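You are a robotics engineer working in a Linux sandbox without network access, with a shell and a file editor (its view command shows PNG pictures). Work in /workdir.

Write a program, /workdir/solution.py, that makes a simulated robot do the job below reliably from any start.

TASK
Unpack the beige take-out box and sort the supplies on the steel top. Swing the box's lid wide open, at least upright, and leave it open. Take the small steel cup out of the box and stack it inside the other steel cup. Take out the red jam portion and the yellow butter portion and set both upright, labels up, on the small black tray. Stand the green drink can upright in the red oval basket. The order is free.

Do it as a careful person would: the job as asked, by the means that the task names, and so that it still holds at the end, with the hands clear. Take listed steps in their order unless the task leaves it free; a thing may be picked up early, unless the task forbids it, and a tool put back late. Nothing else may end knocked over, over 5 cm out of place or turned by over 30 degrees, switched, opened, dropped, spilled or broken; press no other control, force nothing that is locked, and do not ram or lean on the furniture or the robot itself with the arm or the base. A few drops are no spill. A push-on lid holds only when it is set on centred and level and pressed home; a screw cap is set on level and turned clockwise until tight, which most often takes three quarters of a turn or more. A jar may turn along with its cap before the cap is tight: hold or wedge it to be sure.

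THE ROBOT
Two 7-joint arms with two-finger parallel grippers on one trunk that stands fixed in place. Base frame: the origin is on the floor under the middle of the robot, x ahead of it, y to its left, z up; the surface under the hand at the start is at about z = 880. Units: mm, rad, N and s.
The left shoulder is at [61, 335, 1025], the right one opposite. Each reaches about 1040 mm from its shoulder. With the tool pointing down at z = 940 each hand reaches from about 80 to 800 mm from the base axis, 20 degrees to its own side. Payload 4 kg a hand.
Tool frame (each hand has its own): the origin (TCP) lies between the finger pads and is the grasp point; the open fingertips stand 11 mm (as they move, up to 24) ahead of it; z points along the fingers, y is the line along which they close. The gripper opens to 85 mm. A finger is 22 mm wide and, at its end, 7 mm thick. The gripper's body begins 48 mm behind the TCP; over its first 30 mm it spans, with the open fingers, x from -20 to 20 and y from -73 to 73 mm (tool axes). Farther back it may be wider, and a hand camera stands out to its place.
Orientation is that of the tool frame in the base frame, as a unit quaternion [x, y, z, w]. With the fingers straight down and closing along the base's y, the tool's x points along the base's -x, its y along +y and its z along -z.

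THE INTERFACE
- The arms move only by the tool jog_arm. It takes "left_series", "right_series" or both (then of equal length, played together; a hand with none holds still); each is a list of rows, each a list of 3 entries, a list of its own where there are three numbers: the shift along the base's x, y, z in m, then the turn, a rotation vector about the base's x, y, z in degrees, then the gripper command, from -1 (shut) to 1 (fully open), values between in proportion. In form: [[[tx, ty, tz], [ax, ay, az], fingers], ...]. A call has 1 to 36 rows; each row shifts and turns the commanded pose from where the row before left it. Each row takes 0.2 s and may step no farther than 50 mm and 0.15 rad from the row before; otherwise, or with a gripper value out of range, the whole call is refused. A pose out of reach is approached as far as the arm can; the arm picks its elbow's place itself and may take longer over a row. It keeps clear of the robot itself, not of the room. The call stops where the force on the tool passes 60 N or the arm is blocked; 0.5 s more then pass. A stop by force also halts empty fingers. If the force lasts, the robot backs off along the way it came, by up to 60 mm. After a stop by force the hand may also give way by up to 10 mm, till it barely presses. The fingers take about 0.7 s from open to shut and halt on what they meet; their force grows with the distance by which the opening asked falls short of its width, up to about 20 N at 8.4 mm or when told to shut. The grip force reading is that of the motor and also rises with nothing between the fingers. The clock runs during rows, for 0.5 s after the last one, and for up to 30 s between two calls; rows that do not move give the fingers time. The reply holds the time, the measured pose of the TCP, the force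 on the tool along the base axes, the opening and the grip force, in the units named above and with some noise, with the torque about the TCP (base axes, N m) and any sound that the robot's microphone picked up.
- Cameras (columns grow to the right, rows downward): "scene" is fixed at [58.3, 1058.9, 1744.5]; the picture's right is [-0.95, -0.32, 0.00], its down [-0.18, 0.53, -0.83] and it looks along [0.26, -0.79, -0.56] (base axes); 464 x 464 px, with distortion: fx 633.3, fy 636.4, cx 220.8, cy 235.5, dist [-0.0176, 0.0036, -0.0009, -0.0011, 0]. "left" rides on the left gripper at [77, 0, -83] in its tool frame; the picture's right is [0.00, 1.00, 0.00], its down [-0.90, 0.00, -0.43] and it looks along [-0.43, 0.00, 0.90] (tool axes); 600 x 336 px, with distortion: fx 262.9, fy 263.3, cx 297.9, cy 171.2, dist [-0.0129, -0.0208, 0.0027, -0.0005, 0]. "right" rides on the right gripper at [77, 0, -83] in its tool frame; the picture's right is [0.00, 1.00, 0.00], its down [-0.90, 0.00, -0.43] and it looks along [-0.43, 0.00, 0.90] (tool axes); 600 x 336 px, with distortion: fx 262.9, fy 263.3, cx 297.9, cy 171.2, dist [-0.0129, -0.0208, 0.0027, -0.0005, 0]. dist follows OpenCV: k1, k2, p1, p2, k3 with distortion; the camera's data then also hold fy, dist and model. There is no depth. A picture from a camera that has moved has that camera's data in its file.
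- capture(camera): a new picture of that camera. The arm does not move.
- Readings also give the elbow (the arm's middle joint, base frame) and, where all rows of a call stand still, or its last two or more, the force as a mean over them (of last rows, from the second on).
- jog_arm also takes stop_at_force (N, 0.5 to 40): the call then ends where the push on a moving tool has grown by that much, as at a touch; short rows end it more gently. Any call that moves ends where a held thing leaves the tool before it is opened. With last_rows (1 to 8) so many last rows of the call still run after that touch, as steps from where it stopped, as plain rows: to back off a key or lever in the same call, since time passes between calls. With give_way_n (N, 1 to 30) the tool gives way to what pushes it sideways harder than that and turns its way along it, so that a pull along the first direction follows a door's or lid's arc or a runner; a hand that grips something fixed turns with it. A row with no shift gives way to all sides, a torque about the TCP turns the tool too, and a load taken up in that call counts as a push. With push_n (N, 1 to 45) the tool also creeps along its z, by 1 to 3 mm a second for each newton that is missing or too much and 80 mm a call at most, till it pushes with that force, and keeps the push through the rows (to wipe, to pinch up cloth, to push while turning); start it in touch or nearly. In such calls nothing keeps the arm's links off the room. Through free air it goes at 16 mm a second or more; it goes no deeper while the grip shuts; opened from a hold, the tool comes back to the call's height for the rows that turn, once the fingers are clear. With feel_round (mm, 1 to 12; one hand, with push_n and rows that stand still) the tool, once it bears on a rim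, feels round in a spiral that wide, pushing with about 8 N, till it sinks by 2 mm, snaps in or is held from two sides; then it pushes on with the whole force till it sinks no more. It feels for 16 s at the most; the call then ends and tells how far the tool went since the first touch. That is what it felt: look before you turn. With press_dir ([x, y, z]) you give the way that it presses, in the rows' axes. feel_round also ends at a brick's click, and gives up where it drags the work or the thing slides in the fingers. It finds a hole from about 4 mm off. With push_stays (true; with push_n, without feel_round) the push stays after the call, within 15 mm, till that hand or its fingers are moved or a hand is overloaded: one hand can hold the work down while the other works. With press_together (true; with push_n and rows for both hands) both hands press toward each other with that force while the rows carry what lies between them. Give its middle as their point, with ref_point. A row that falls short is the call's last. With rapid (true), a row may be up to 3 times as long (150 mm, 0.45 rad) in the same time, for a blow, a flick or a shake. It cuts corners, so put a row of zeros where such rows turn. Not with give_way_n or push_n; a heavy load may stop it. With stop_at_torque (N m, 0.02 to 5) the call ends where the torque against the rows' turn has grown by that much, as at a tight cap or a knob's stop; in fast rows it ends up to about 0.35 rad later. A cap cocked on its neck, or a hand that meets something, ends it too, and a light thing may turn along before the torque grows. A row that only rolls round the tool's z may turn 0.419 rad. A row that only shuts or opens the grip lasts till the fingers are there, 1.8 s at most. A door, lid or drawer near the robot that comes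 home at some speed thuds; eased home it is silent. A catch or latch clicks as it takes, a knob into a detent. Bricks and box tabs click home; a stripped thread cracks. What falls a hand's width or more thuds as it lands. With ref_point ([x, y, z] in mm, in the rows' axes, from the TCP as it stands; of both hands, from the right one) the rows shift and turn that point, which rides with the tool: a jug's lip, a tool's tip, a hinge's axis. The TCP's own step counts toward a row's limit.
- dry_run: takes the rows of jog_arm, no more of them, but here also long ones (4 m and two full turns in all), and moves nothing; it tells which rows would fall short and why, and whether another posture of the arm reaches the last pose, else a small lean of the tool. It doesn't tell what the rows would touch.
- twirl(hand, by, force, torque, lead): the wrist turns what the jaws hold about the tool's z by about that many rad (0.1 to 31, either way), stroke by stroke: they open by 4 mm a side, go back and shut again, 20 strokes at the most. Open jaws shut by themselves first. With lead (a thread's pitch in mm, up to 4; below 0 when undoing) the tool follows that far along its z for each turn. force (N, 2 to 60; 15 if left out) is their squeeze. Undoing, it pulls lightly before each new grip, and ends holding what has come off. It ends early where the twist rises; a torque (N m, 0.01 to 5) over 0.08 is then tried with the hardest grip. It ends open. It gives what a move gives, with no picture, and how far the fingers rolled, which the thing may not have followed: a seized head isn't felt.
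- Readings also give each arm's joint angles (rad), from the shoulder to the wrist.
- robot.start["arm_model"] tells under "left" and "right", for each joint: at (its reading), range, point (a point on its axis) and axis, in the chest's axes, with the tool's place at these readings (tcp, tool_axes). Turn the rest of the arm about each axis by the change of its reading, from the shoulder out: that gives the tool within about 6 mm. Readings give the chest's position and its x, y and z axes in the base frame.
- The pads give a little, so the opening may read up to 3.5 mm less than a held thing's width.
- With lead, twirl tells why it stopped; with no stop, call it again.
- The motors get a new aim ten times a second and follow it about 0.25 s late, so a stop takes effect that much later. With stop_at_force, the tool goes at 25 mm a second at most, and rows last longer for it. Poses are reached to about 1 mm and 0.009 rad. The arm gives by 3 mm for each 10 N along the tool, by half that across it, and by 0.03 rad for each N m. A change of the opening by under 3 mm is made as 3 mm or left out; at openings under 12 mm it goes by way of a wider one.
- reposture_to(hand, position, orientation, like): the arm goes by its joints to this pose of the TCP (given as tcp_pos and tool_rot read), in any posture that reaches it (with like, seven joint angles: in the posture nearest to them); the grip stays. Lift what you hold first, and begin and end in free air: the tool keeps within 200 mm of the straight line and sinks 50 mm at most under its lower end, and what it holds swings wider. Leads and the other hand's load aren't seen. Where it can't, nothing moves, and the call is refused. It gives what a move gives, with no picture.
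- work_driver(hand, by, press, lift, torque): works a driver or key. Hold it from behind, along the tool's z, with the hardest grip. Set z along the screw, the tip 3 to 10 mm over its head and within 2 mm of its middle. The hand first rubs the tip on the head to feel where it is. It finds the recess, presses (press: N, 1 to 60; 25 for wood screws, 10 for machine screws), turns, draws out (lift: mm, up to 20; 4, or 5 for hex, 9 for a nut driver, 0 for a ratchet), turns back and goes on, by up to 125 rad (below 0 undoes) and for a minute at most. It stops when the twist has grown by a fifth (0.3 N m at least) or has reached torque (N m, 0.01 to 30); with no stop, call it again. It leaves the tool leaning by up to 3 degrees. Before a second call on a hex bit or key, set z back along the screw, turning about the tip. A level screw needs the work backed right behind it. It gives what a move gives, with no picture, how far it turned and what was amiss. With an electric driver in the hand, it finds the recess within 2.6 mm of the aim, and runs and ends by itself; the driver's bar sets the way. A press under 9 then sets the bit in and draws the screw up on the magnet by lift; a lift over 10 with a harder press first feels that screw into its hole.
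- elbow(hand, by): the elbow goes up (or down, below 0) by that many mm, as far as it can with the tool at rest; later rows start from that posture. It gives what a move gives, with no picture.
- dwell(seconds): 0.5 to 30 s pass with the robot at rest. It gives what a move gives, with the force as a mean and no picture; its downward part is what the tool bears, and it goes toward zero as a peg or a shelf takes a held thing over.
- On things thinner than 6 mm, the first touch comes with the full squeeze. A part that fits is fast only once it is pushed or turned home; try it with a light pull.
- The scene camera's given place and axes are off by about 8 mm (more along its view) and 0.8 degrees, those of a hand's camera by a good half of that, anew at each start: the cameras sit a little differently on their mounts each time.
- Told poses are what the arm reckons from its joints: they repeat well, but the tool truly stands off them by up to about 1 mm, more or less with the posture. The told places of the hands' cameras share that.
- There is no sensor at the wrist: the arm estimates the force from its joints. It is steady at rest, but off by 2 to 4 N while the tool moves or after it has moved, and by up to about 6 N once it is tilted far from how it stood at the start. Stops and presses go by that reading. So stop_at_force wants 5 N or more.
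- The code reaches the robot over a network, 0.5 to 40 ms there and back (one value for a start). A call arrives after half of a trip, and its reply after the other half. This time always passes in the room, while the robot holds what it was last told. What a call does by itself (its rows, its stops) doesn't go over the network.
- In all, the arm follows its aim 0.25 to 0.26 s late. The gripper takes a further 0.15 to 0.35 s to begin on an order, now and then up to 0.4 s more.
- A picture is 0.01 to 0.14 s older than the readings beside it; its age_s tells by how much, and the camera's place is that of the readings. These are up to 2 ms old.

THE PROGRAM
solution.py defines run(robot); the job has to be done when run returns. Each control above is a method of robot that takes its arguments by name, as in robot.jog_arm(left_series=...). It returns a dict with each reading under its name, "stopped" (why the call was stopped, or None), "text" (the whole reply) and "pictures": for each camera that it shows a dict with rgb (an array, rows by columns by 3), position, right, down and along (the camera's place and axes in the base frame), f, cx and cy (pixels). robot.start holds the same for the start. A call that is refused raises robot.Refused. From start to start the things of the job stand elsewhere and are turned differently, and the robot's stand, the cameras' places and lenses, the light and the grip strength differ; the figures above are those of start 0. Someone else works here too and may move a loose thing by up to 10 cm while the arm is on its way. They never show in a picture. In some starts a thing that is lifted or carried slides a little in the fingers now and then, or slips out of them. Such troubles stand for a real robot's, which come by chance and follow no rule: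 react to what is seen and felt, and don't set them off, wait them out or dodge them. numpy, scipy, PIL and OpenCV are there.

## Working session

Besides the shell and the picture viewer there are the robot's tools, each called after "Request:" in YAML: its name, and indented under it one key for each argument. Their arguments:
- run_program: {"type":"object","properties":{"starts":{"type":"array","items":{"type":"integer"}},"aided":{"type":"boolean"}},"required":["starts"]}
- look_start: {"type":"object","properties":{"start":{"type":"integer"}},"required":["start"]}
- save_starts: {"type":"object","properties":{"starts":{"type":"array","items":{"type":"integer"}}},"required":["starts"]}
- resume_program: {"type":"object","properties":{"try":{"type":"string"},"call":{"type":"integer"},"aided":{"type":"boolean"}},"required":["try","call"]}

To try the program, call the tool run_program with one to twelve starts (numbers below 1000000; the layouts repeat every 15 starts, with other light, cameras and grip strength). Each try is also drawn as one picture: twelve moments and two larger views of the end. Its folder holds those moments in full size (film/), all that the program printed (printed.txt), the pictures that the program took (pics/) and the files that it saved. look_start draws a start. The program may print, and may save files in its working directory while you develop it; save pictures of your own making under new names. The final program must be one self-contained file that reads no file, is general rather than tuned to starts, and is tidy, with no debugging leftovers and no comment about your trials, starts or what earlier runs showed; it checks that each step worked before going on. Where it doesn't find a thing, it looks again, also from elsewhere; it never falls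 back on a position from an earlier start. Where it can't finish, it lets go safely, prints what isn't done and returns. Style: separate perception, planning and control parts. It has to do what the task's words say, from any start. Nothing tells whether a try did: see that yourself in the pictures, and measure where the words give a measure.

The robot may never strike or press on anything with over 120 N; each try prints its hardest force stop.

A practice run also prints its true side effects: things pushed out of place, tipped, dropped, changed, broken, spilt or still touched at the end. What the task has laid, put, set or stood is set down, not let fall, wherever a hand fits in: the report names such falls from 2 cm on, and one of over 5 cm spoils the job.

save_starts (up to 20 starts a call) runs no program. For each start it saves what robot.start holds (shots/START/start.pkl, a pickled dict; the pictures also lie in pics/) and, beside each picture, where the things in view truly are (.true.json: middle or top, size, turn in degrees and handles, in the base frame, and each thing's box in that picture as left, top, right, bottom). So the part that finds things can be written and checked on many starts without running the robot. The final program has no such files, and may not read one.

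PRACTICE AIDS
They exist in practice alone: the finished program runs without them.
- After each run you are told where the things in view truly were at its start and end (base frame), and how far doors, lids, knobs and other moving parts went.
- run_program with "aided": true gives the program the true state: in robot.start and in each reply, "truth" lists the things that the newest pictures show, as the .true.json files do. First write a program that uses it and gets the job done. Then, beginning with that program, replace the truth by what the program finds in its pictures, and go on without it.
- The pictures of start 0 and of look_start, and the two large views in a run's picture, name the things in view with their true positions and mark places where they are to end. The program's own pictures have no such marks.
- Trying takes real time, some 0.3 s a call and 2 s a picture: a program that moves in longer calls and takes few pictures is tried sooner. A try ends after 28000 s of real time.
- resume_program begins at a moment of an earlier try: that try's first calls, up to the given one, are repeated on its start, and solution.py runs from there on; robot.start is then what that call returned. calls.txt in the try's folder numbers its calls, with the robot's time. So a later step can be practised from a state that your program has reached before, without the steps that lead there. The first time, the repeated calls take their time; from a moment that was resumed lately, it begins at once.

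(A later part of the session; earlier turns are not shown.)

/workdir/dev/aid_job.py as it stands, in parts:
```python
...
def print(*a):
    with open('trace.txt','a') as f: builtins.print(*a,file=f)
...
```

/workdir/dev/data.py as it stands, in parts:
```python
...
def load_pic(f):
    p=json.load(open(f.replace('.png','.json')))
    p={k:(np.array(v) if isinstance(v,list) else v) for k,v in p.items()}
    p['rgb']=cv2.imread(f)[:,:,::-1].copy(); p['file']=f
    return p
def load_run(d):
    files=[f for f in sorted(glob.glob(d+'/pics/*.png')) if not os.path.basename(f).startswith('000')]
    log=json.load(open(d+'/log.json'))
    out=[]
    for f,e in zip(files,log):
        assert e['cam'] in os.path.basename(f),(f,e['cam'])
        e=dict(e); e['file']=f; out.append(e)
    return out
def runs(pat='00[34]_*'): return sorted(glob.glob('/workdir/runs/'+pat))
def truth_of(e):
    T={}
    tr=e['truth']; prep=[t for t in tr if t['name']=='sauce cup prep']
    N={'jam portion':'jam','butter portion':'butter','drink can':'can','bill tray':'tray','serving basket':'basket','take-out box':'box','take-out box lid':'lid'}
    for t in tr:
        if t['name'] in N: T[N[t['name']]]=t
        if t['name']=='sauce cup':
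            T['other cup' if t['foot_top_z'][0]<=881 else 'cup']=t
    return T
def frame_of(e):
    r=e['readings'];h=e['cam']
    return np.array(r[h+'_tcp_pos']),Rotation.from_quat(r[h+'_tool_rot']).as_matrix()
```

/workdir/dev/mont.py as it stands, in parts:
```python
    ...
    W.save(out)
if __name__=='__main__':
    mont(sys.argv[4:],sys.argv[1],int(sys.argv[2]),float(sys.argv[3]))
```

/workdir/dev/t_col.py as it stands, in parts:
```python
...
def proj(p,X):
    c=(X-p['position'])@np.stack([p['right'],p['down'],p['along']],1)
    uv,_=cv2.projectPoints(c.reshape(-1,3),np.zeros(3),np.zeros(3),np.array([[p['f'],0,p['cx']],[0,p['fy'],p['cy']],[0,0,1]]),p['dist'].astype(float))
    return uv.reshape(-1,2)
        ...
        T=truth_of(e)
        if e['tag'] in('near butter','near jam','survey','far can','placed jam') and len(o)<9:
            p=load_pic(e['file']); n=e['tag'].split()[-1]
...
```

View /tmp/m.png

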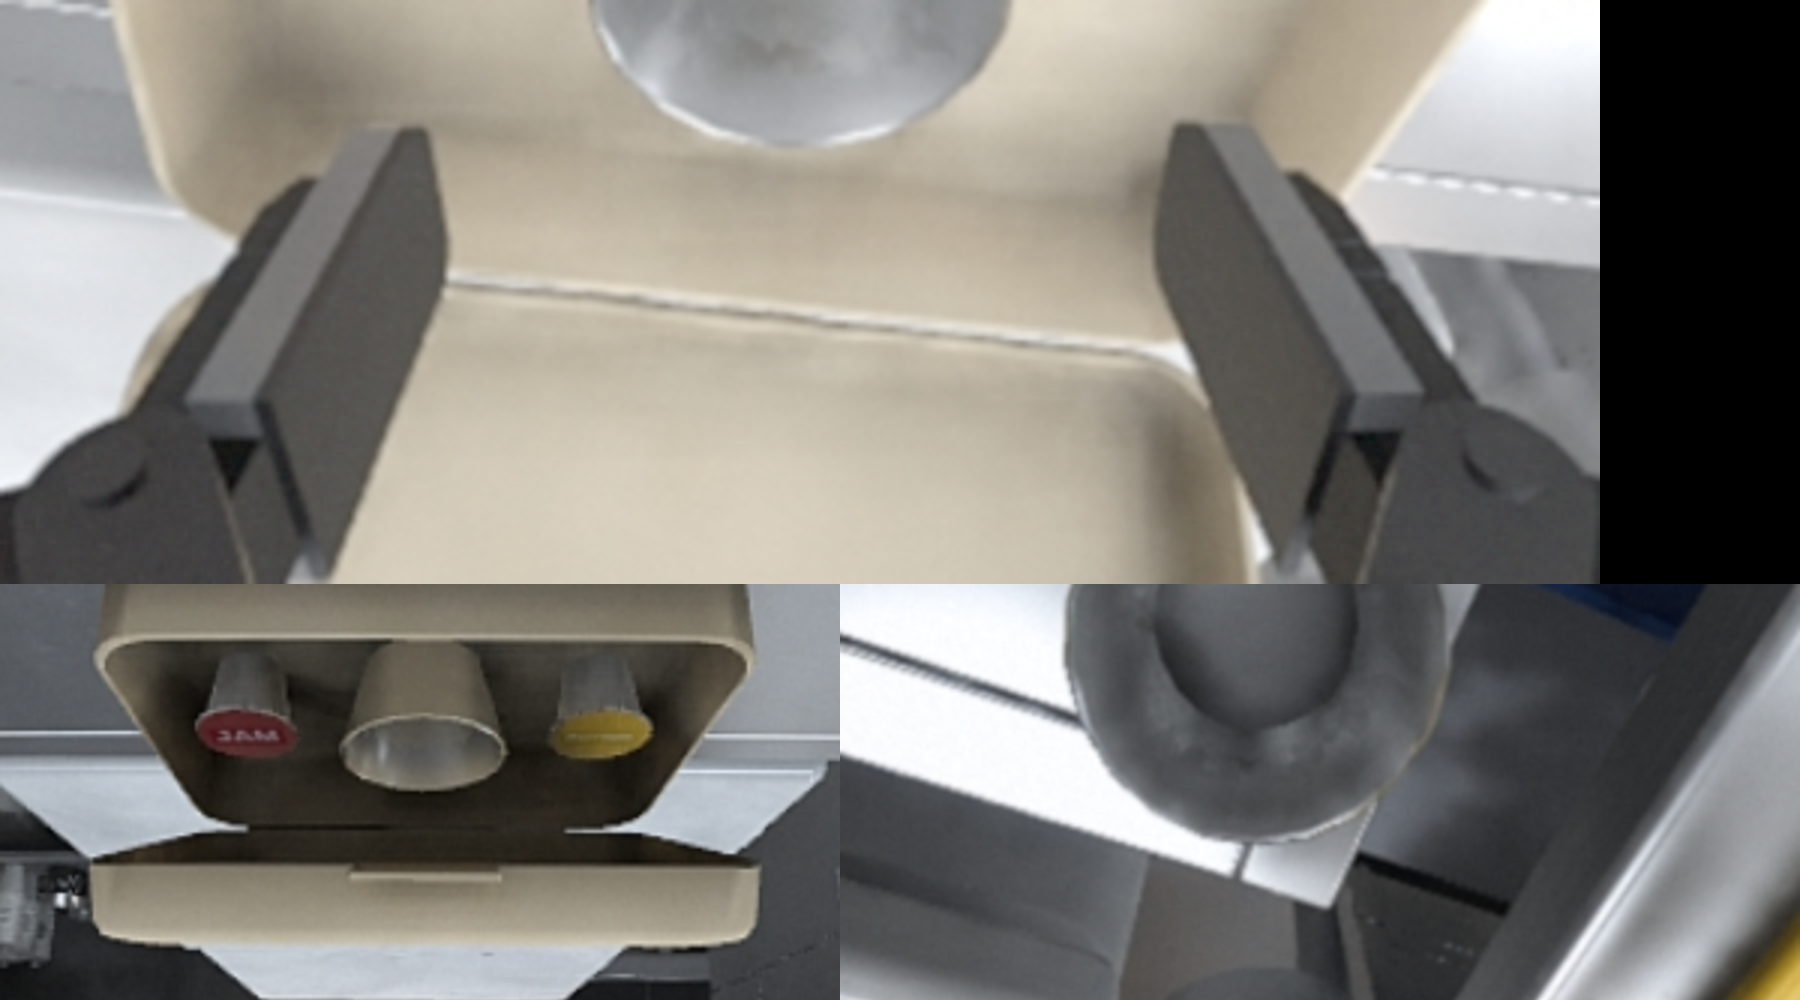

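```bash
cd /workdir; cat > dev/core.py <<'E'
import numpy as np, cv2
from scipy.spatial.transform import Rotation
from data import *
def edge_field(image,scale=1.0):
    smooth=cv2.GaussianBlur(image,(0,0),0.8*scale)
    gx=cv2.Scharr(smooth,cv2.CV_32F,1,0,scale=1/32); gy=cv2.Scharr(smooth,cv2.CV_32F,0,1,scale=1/32)
    xx,yy,xy=[cv2.GaussianBlur(a.sum(2),(0,0),0.6*scale) for a in (gx*gx,gy*gy,gx*gy)]
    m=np.sqrt(xx+yy); around=cv2.GaussianBlur(m,(0,0),3.5*scale)
    w=np.clip((m-around)/(around+1.0/scale),0,2)/(xx+yy+1e-6)
    return np.dstack([(xx-yy)*w,2*xy*w])
def opp(rgb):
    r,g,b=np.moveaxis(rgb.astype(np.float32),2,0)
    return np.dstack([(r+g+b)/3,r-g,(r+g)/2-b])
class V:
    def __init__(s,p):
        s.p=p; s.edges=edge_field(opp(p['rgb'])); s.wide=cv2.GaussianBlur(s.edges,(0,0),2.5)
        s.A0=np.stack([p['right'],p['down'],p['along']],1); s.set(np.zeros(6))
    def set(s,m):
        s.A=s.A0@Rotation.from_rotvec(m[3:],degrees=True).as_matrix(); s.c=s.p['position']+s.A0@m[:3]
    def pix(s,c):
        p=s.p;x=c[...,0]/c[...,2];y=c[...,1]/c[...,2];r=np.minimum(x*x+y*y,2.2);k1,k2,p1,p2,k3=p['dist']
        k=1+r*(k1+r*(k2+r*k3))
        return np.stack([p['f']*(x*k+2*p1*x*y+p2*(r+2*x*x))+p['cx'],p['fy']*(y*k+p1*(r+2*y*y)+2*p2*x*y)+p['cy']],-1)
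    def project(s,X): return s.pix((X-s.c)@s.A)
    def rays(s,uv):
        p=s.p;K=np.array([[p['f'],0,p['cx']],[0,p['fy'],p['cy']],[0,0,1]])
        xy=cv2.undistortPointsIter(np.array(uv,float).reshape(-1,1,2),K,p['dist'].astype(float),None,None,(3,30,1e-8)).reshape(-1,2)
        return np.c_[xy,np.ones(len(xy))]@s.A.T
    def ev(s,uv,field):
        mid=((uv[...,1:,:]+uv[...,:-1,:])/2).astype(np.float32); d=np.diff(uv,axis=-2); n=(d**2).sum(-1)+1e-9
        e=cv2.remap(field,mid,None,cv2.INTER_LINEAR)
        return (e[...,0]*(d[...,1]**2-d[...,0]**2)-e[...,1]*2*d[...,0]*d[...,1])/n
    def ev_mount(s,X,M,field):
        c=(X-s.p['position'])@s.A0
        c=np.einsum('nmi,nij->nmj',c[None]-M[:,None,:3],Rotation.from_rotvec(M[:,3:],degrees=True).as_matrix())
        return s.ev(s.pix(c),field)
def cem(f,x,sig,n=300,it=10,seed=0):
    rng=np.random.default_rng(seed); x=np.array(x,float); C=np.diag(np.array(sig,float)**2)
    for i in range(it):
        X=rng.multivariate_normal(x,C,n); X[0]=x; sc=f(X,i/(it-1)); E=X[np.argsort(-sc)[:n//8]]
        x=E.mean(0); C=0.8*np.atleast_2d(np.cov(E.T))*1.3+0.2*C
    return x,f(x[None],1)[0]
a=np.linspace(0,2*np.pi,49)
def ring(c,r,z): return np.stack([c[0]+r*np.cos(a),c[1]+r*np.sin(a),z+0*a],1)
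def rz(y):
    return Rotation.from_euler('z',y,degrees=True).as_matrix()
def curves(T,tag):
    C=[]
    for n in('jam','butter'):
        if n in T and tag.split()[0] in('far','near','placed','lid0','final') and T[n]['foot_top_z'][0]<886 and 'can' not in tag: C.append(ring(T[n]['centre'],19,911.4))
    for n in('cup','other cup'):
        if n in T and (tag in('survey',) and n!='cup' or tag in('far cup','near cup','lid0','near jam','near butter','far jam','far butter')): C.append(ring(T[n]['centre'],31,T[n]['foot_top_z'][0]+36.8))
    if 'basket' in T and tag in('survey','final','placed can'):
        b=T['basket']; C.append(np.stack([113*np.cos(a),78*np.sin(a),0*a],1)@rz(b['yaw']).T+[*b['centre'][:2],924])
    return C
def calib(d,h):
    items=[]
    for e in load_run(d):
        if e['cam']!=h: continue
        C=curves(truth_of(e),e['tag'])
        if C: items.append((V(load_pic(e['file'])),C))
    def f(M,t):
        return sum(v.ev_mount(X,M,v.wide if t<0.5 else v.edges).mean(1) for v,C in items for X in C)/sum(len(C) for v,C in items)
    return cem(f,np.zeros(6),[3,3,3,.4,.4,.4],n=200,it=16)
if __name__=='__main__':
    out={}
    for d in runs():
        for h in('left','right'):
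            m,sc=calib(d,h); out[d,h]=m; print(d[-11:],h,np.round(m,2),round(sc,2))
    pickle.dump(out,open('/workdir/dev/mounts.pkl','wb'))
E
cd dev; time python3 core.py
```

```text
/003_start0 left [-1.21 -4.01 -7.97 -0.28 -0.42  0.29] 0.34
/003_start0 right [-0.47  5.18 -3.95  0.24 -0.57 -0.26] 0.45
003_start10 left [-2.65 -3.34 -0.62 -0.02  0.04 -0.28] 0.4
003_start10 right [ 4.89  6.45 -5.7  -0.1  -0.26  0.03] 0.46
/003_start3 left [-5.88 -0.01  2.42 -0.   -0.03  0.29] 0.62
/003_start3 right [-2.39  2.67 -6.04  0.25 -0.02 -0.78] 0.87
/003_start6 left [ 0.81 -5.22  2.55 -0.62  0.    0.33] 0.45
/003_start6 right [ 5.67 -0.22 -7.36 -0.8  -0.46 -0.25] 0.58
/004_start1 left [-1.13  3.33  5.21  0.07  0.06 -0.46] 0.26
/004_start1 right [ 0.18 -0.78  6.68 -0.26  0.36  0.12] 0.38
004_start11 left [-1.66  2.79 -8.28 -0.05 -0.15  0.19] 0.37
004_start11 right [-0.93  1.68 -3.33 -0.06  0.28 -0.19] 0.63
004_start12 left [-2.23 -4.14 -8.94 -0.52  0.01 -0.08] 0.41
004_start12 right [ 2.91 -4.75  0.19 -0.46  0.47 -0.03] 0.62
004_start13 left [-1.78  1.7  -1.06 -0.6  -0.21 -0.3 ] 0.29
004_start13 right [-0.16  1.1   9.33 -0.03  0.16 -0.21] 0.38
004_start14 left [-0.79 -2.36 -2.23 -0.44  0.22 -0.28] 0.37
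004_start14 right [ 8.05 -5.76 -4.1  -0.37  0.19  0.41] 0.59
/004_start2 left [ 0.29 -1.96  1.31 -0.33 -0.37  0.26] 0.26
/004_start2 right [-1.12  1.45 -2.78 -0.21 -0.35 -0.21] 0.51
/004_start3 left [-6.21 -0.97  2.91 -0.15 -0.01  0.34] 0.4
/004_start3 right [-4.04 -3.71 -5.39 -0.59  0.09 -0.84] 0.62
/004_start4 left [ 3.2   1.95  3.62  0.26  0.41 -0.29] 0.37
/004_start4 right [-3.44  2.06  4.04  0.46 -1.02 -0.57] 0.61
/004_start5 left [ 4.42 -4.7  -0.51 -0.84 -0.34 -0.32] 0.38
/004_start5 right [ 1.17 -2.51  3.67 -0.38  0.47 -0.07] 0.55
/004_start7 left [ 4.79 -3.36  2.33 -0.58  0.05 -0.32] 0.28
/004_start7 right [ 2.37 -1.72 -6.88 -0.66 -0.3   0.22] 0.56
/004_start8 left [ 3.2   4.55 -1.17 -0.07 -0.4  -0.39] 0.26
/004_start8 right [ 7.46  1.73 -0.18 -0.71 -0.74 -0.02] 0.4
/004_start9 left [ 6.07 -3.61 -1.2  -0.87 -0.   -0.  ] 0.3
/004_start9 right [ 5.13 -1.66 -3.33 -0.39  0.48 -0.4 ] 0.35
real	0m23.965s
user	0m22.884s
sys	0m0.652s
```

```bash
cd /workdir/dev; cat > t_fing.py <<'E'
from core import *
M=pickle.load(open('mounts.pkl','rb'))
acc=[0,0,0,0];n=0
zs=np.arange(20,-35,-0.125)
for (d,h),m in M.items():
    if h!='left' and 0: continue
    E=[e for e in load_run(d) if e['cam']==h and e['readings'][h+'_width']>84.5]
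    ims=np.array([load_pic(e['file'])['rgb'].mean(2) for e in E]).astype(np.float32)
    im=np.percentile(ims,80,axis=0).astype(np.float32)
    v=V(load_pic(E[0]['file'])); v.set(m); p,R=frame_of(E[0])
    if n<2: print((v.p['position']-p)@R, np.round(R.T@v.A0,4).T)
    for k,s in enumerate((1,-1)):
        X,Z=np.meshgrid(np.arange(-20,20,.125),zs); P=np.stack([X,0*X+s*42.6,Z],-1)@R.T+p
        acc[k]=acc[k]+cv2.remap(im,v.project(P).astype(np.float32),None,cv2.INTER_LINEAR)
        Y,Z=np.meshgrid(np.arange(30,70,.125),zs); P=np.stack([0*Y+11,s*Y,Z],-1)@R.T+p
        acc[2+k]=acc[2+k]+cv2.remap(im,v.project(P).astype(np.float32),None,cv2.INTER_LINEAR)
    n+=1
W=np.hstack(acc)/n; W=cv2.cvtColor((255*(W/255)**0.6).astype(np.uint8),cv2.COLOR_GRAY2BGR)
for z in range(20,-35,-5): 
    y=int((20-z)*8); W[y,::4]=(0,0,255); cv2.putText(W,str(z),(0,y+10),0,0.4,(0,0,255))
for k in range(4):
    for i in range(0,40,5):
        x=k*320+i*8; W[::4,x]=(255,0,0); cv2.putText(W,str(i+(-20 if k<2 else 30)),(x,435),0,0.4,(255,0,0))
cv2.imwrite('/tmp/m.png',W)
E
python3 t_fing.py
```

```text
[ 77.23069045   0.69304423 -81.94486037] [[ 3.000e-04  1.000e+00 -7.000e-04]
 [-9.022e-01 -1.000e-04 -4.313e-01]
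 [-4.312e-01  7.000e-04  9.022e-01]]
[ 77.2074115   -0.12414288 -82.32047254] [[ 1.000e-03  1.000e+00 -1.600e-03]
 [-9.028e-01  2.000e-04 -4.302e-01]
 [-4.302e-01  1.800e-03  9.028e-01]]
```

View /tmp/m.png

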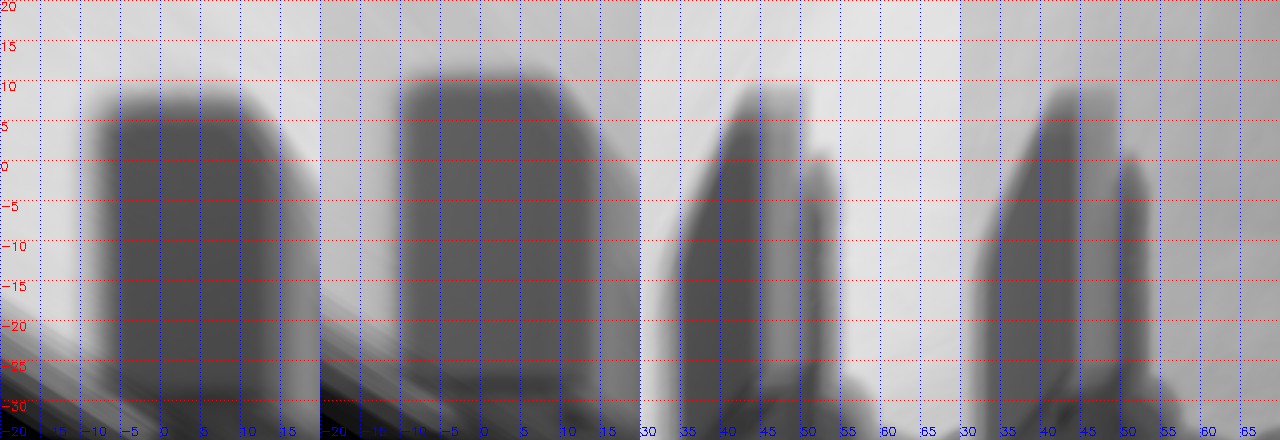

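```bash
cd /workdir/dev; cat > t_fing2.py <<'E'
from core import *
M=pickle.load(open('mounts.pkl','rb'))
CAM=np.array([77.1,0,-82.4]); t=np.radians(25.48); AX=np.array([[0,1,0],[-np.cos(t),0,-np.sin(t)],[-np.sin(t),0,np.cos(t)]]).T
def lines(g):
    L=[]
    for s in(1,-1):
        w=42.55
        for A,B,n in [((-7,w,g[0]),(7,w,g[0]),10),((g[1],w,7),(g[1],w,-22),12),((10,w+1.5,g[2]),(10,w+6,g[2]),6),((11,w+g[3],8),(11,w+g[3],-25),12),((11,w+g[4],7),(11,w+g[4],-25),12),((11,w+2.5,g[5]),(11,w+6,g[5]),5),((7,w+g[6],-6),(7,w+g[6],-24),8)]:
            L.append(np.linspace(A,B,n+1)*[1,s,1])
    return L
D={}
for (d,h),m in M.items():
    R=load_run(d)
    E=[e for e in R if e['cam']==h and e['readings'][h+'_width']>84.5]
    vs=[V(load_pic(e['file'])) for e in E]
    v=vs[0]; v.edges=np.mean([x.edges for x in vs],0); v.wide=cv2.GaussianBlur(v.edges,(0,0),2.5); v.p=dict(v.p,position=CAM); v.A0=AX
    items=[]
    for e in R:
        if e['cam']!=h: continue
        C=curves(truth_of(e),e['tag'])
        if C: items.append((V(load_pic(e['file'])),C))
    D[d,h]=(v,items)
g=np.array([10.5,-10.5,10,7.3,1.8,-27,13.5])
def fs(v,L,Ms,field): return sum(v.ev_mount(X,Ms,field).sum(1) for X in L)/sum(len(X)-1 for X in L)
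for it in range(3):
    L=lines(g)
    for k,(v,items) in D.items():
        def f(Ms,t):
            return 0.5*fs(v,L,Ms,v.wide if t<.3 and it==0 else v.edges)+sum(u.ev_mount(X,Ms,u.edges).mean(1) for u,C in items for X in C)/sum(len(C) for u,C in items)
        M[k],sc=cem(f,M[k],np.array([1,1,1.5,.2,.2,.2])*(1 if it==0 else .5),n=120,it=12)
    for i in range(7):
        best=[]
        for dd in np.arange(-3,3.01,.1):
            gg=g.copy(); gg[i]+=dd; LL=lines(gg)
            best.append([np.mean([v.ev_mount(LL[i+7*s],M[k][None],v.edges).mean() for k,(v,_) in D.items()]) for s in(0,1)])
        best=np.array(best); print(i,np.round(g[i]-3+.1*best.argmax(0),1),np.round(best.max(0),2),end=' | '); g[i]+=-3+.1*best.sum(1).argmax()
    print(); print(np.round(g,2))
pickle.dump(M,open('mounts2.pkl','wb'))
L=lines(g); err=[]
for k,(v,items) in D.items():
    def f(Ms,t): return fs(v,L,Ms,v.wide if t<.45 else v.edges)-0.004*((Ms/[4,4,4,.4,.4,.4])**2).sum(1)
    m,sc=cem(f,np.zeros(6),[4,4,4,.4,.4,.4],n=400,it=20)
    o=[]
    for P in ([0,0,45.],[0,0,110],[60,0,110],[0,100,350]):
        P=np.array(P); v.set(M[k]); uv=v.project(P[None]); v.set(m); r=v.rays(uv)[0]; Q=v.c+r*(P[2]-v.c[2])/r[2]; o+=list((Q-P)[:2])
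    err.append(o); 
    if np.abs(o[:4]).max()>1.5: print(k,np.round(m-M[k],2),np.round(o,1),round(sc,2))
err=np.array(err);print(np.round(err.mean(0),2),np.round(err.std(0),2)); print(np.round(np.array(list(M.values())).std(0),2),np.round(np.array(list(M.values())).mean(0),2))
E
time python3 t_fing2.py
```

```text
0 [10.2 10.3] [0.87 0.92] | 1 [-10.2 -10.2] [1.08 0.96] | 2 [9.1 9.2] [0.64 0.61] | 3 [6.9 7. ] [0.67 0.77] | 4 [1.9 1.9] [0.97 0.86] | 5 [-26.7 -26.7] [0.6 0.5] | 6 [13.8 13.8] [1.09 0.79] | 
[ 10.2 -10.2   9.1   7.    1.9 -26.7  13.8]
0 [10.1 10.1] [0.9  0.95] | 1 [-10.1 -10.2] [1.09 0.96] | 2 [9.1 9.2] [0.71 0.65] | 3 [7. 7.] [0.68 0.78] | 4 [1.9 1.9] [0.98 0.86] | 5 [-26.7 -26.7] [0.79 0.64] | 6 [13.9 13.9] [1.11 0.8 ] | 
[ 10.1 -10.1   9.1   7.    1.9 -26.7  13.9]
0 [10.1 10.1] [0.9  0.95] | 1 [-10.1 -10.1] [1.09 0.96] | 2 [9.1 9.2] [0.71 0.65] | 3 [7. 7.] [0.68 0.78] | 4 [1.9 1.9] [0.98 0.86] | 5 [-26.7 -26.7] [0.79 0.64] | 6 [13.9 13.9] [1.11 0.8 ] | 
[ 10.1 -10.1   9.1   7.    1.9 -26.7  13.9]
('/workdir/runs/003_start3', 'right') [-0.93 -2.83  1.67 -0.01 -0.07  0.12] [ 3.4 -1.2  2.9 -1.2  2.  -1.1  2.  -1.9] 1.01
[ 0.22 -0.05  0.33 -0.03  0.28 -0.07  0.86 -0.  ] [0.63 0.25 0.69 0.4  0.58 0.33 1.55 1.27]
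[3.46 2.39 4.61 0.26 0.34 0.32] [ 0.06 -0.03 -0.32 -0.12  0.03 -0.09]
real	0m44.984s
user	0m43.599s
sys	0m1.155s
```

```bash
cd /workdir && ls -la . dev runs | head -100 && cat dev/p0_head.py dev/p1_shapes.py
```

```text
.:
total 60
drwxr-xr-x  7 agent agent  4096 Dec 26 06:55 .
drwxr-xr-x 22 root  root   4096 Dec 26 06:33 ..
drwxr-xr-x  2 agent agent  4096 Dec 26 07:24 dev
drwxr-xr-x  2 agent agent  4096 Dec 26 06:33 pics
drwxr-xr-x 19 agent agent  4096 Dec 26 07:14 runs
drwxr-xr-x 22 agent agent  4096 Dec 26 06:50 shots
-rw-r--r--  1 agent agent 26807 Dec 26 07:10 solution.py
drwxr-xr-x  3 agent agent  4096 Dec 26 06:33 start0
-rw-r--r--  1 agent agent   697 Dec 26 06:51 tab.py

dev:
total 88
drwxr-xr-x 2 agent agent  4096 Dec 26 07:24 .
drwxr-xr-x 7 agent agent  4096 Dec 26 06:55 ..
-rw-r--r-- 1 agent agent  7391 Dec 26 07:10 aid_job.py
-rw-r--r-- 1 agent agent  3843 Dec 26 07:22 core.py
-rw-r--r-- 1 agent agent  1276 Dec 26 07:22 data.py
-rw-r--r-- 1 agent agent  1510 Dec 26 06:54 e1.py
-rw-r--r-- 1 agent agent  2049 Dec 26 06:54 explib.py
-rw-r--r-- 1 agent agent   663 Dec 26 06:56 mont.py
-rw-r--r-- 1 agent agent  3226 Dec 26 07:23 mounts.pkl
-rw-r--r-- 1 agent agent  3226 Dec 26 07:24 mounts2.pkl
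-rw-r--r-- 1 agent agent   396 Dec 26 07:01 p0_head.py
-rw-r--r-- 1 agent agent  2493 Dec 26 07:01 p1_shapes.py
-rw-r--r-- 1 agent agent 13538 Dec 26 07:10 p3_plan.py
-rw-r--r-- 1 agent agent  2989 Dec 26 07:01 p4_ctrl.py
-rw-r--r-- 1 agent agent  1945 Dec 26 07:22 t_col.py
-rw-r--r-- 1 agent agent  1305 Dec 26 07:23 t_fing.py
-rw-r--r-- 1 agent agent  2688 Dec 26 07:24 t_fing2.py
-rw-r--r-- 1 agent agent  1297 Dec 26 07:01 t_plan.py

runs:
total 76
drwxr-xr-x 19 agent agent 4096 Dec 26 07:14 .
drwxr-xr-x  7 agent agent 4096 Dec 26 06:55 ..
drwxr-xr-x  4 agent agent 4096 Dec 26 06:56 002_start1
drwxr-xr-x  4 agent agent 4096 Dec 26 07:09 003_start0
drwxr-xr-x  4 agent agent 4096 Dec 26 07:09 003_start10
drwxr-xr-x  4 agent agent 4096 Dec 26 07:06 003_start3
drwxr-xr-x  4 agent agent 4096 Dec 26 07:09 003_start6
drwxr-xr-x  4 agent agent 4096 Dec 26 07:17 004_start1
drwxr-xr-x  4 agent agent 4096 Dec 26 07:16 004_start11
drwxr-xr-x  4 agent agent 4096 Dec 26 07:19 004_start12
drwxr-xr-x  4 agent agent 4096 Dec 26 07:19 004_start13
drwxr-xr-x  4 agent agent 4096 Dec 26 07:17 004_start14
drwxr-xr-x  4 agent agent 4096 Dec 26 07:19 004_start2
drwxr-xr-x  4 agent agent 4096 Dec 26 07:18 004_start3
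drwxr-xr-x  4 agent agent 4096 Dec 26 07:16 004_start4
drwxr-xr-x  4 agent agent 4096 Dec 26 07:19 004_start5
drwxr-xr-x  4 agent agent 4096 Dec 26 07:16 004_start7
drwxr-xr-x  4 agent agent 4096 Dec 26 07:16 004_start8
drwxr-xr-x  4 agent agent 4096 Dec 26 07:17 004_start9
"""Unpack a take-out box and sort the supplies on the steel top.

Parts: shapes, perception, planning, control, and the job that ties them together.
Lengths are in mm and angles in degrees, in the robot's base frame unless said otherwise.
"""
from dataclasses import dataclass, field, replace

import cv2
import numpy as np
from scipy import ndimage
from scipy.spatial.transform import Rotation

# ======================================================================================
# Shapes
# ======================================================================================

UP = np.array([0.0, 0.0, 1.0])
TOP_Z = 880.0
HANDS = ("left", "right")
SIDE = {"left": 1, "right": -1}

BOX_HALF, BOX_HEIGHT, BOX_CORNER, BOX_FLOOR = np.array([75.0, 100.0]), 40.0, 18.0, 4.0
LID_DEPTH, LID_TAB = 26.0, 166.0
TRAY_HALF, TRAY_HEIGHT, TRAY_CORNER, TRAY_FLOOR = np.array([85.0, 55.0]), 14.0, 10.0, 4.0
BASKET_HALF, BASKET_FOOT_HALF = np.array([113.0, 78.0]), np.array([75.0, 45.0])
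BASKET_HEIGHT, BASKET_FLOOR = 44.0, 4.0


@dataclass(frozen=True)
class Round:
    """A thing that is round about its axis, and how the fingers take it."""
    foot_radius: float
    top_radius: float
    height: float
    grip_below_top: float     # where the pads bear, down from the top
    grip_overlap: float       # how far the fingertips reach past that place
    opening: float            # of the fingers as they come down round it


PORTION = Round(14.0, 19.0, 27.5, 0.0, 17.0, 54.0)
CUP = Round(22.0, 31.0, 37.0, 0.0, 13.0, 80.0)
CAN = Round(33.0, 33.0, 122.0, 28.0, 17.0, 85.0)
ROUND = {"jam": PORTION, "butter": PORTION, "cup": CUP, "other cup": CUP, "can": CAN}


@dataclass
class Thing:
    """Where a thing is: the middle of its foot, its turn, its axis and, of the box, the lid."""
    name: str
    foot: np.ndarray
    yaw: float = 0.0
    axis: np.ndarray = field(default_factory=UP.copy)
    lid: float = 0.0

    def to_local(self, points):
        return (points - self.foot) @ about_z(self.yaw)

    def to_base(self, points):
        return points @ about_z(self.yaw).T + self.foot

    def along(self, height):
        return self.foot + height * self.axis


def about_z(angle):
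    c, s = np.cos(np.radians(angle)), np.sin(np.radians(angle))
    return np.array([[c, -s, 0.0], [s, c, 0.0], [0.0, 0.0, 1.0]])


def unit(v):
    return v / np.maximum(np.linalg.norm(v, axis=-1, keepdims=True), 1e-9)


def lid_frame(angle):
    """The hinge in the box's frame, and the lid's axes as rows: out, sideways, into its hollow."""
    c, s = np.cos(np.radians(angle)), np.sin(np.radians(angle))
    return np.array([BOX_HALF[0], 0.0, BOX_HEIGHT]), np.array([[-c, 0, s], [0, 1.0, 0], [s, 0, c]])


def tip_depth(opening):
    """How far the fingertips stand ahead of the TCP at this opening."""
    return 11.0 + np.sqrt(57.0 ** 2 - (opening / 2 - 6.0) ** 2) - np.sqrt(57.0 ** 2 - 36.5 ** 2)
```

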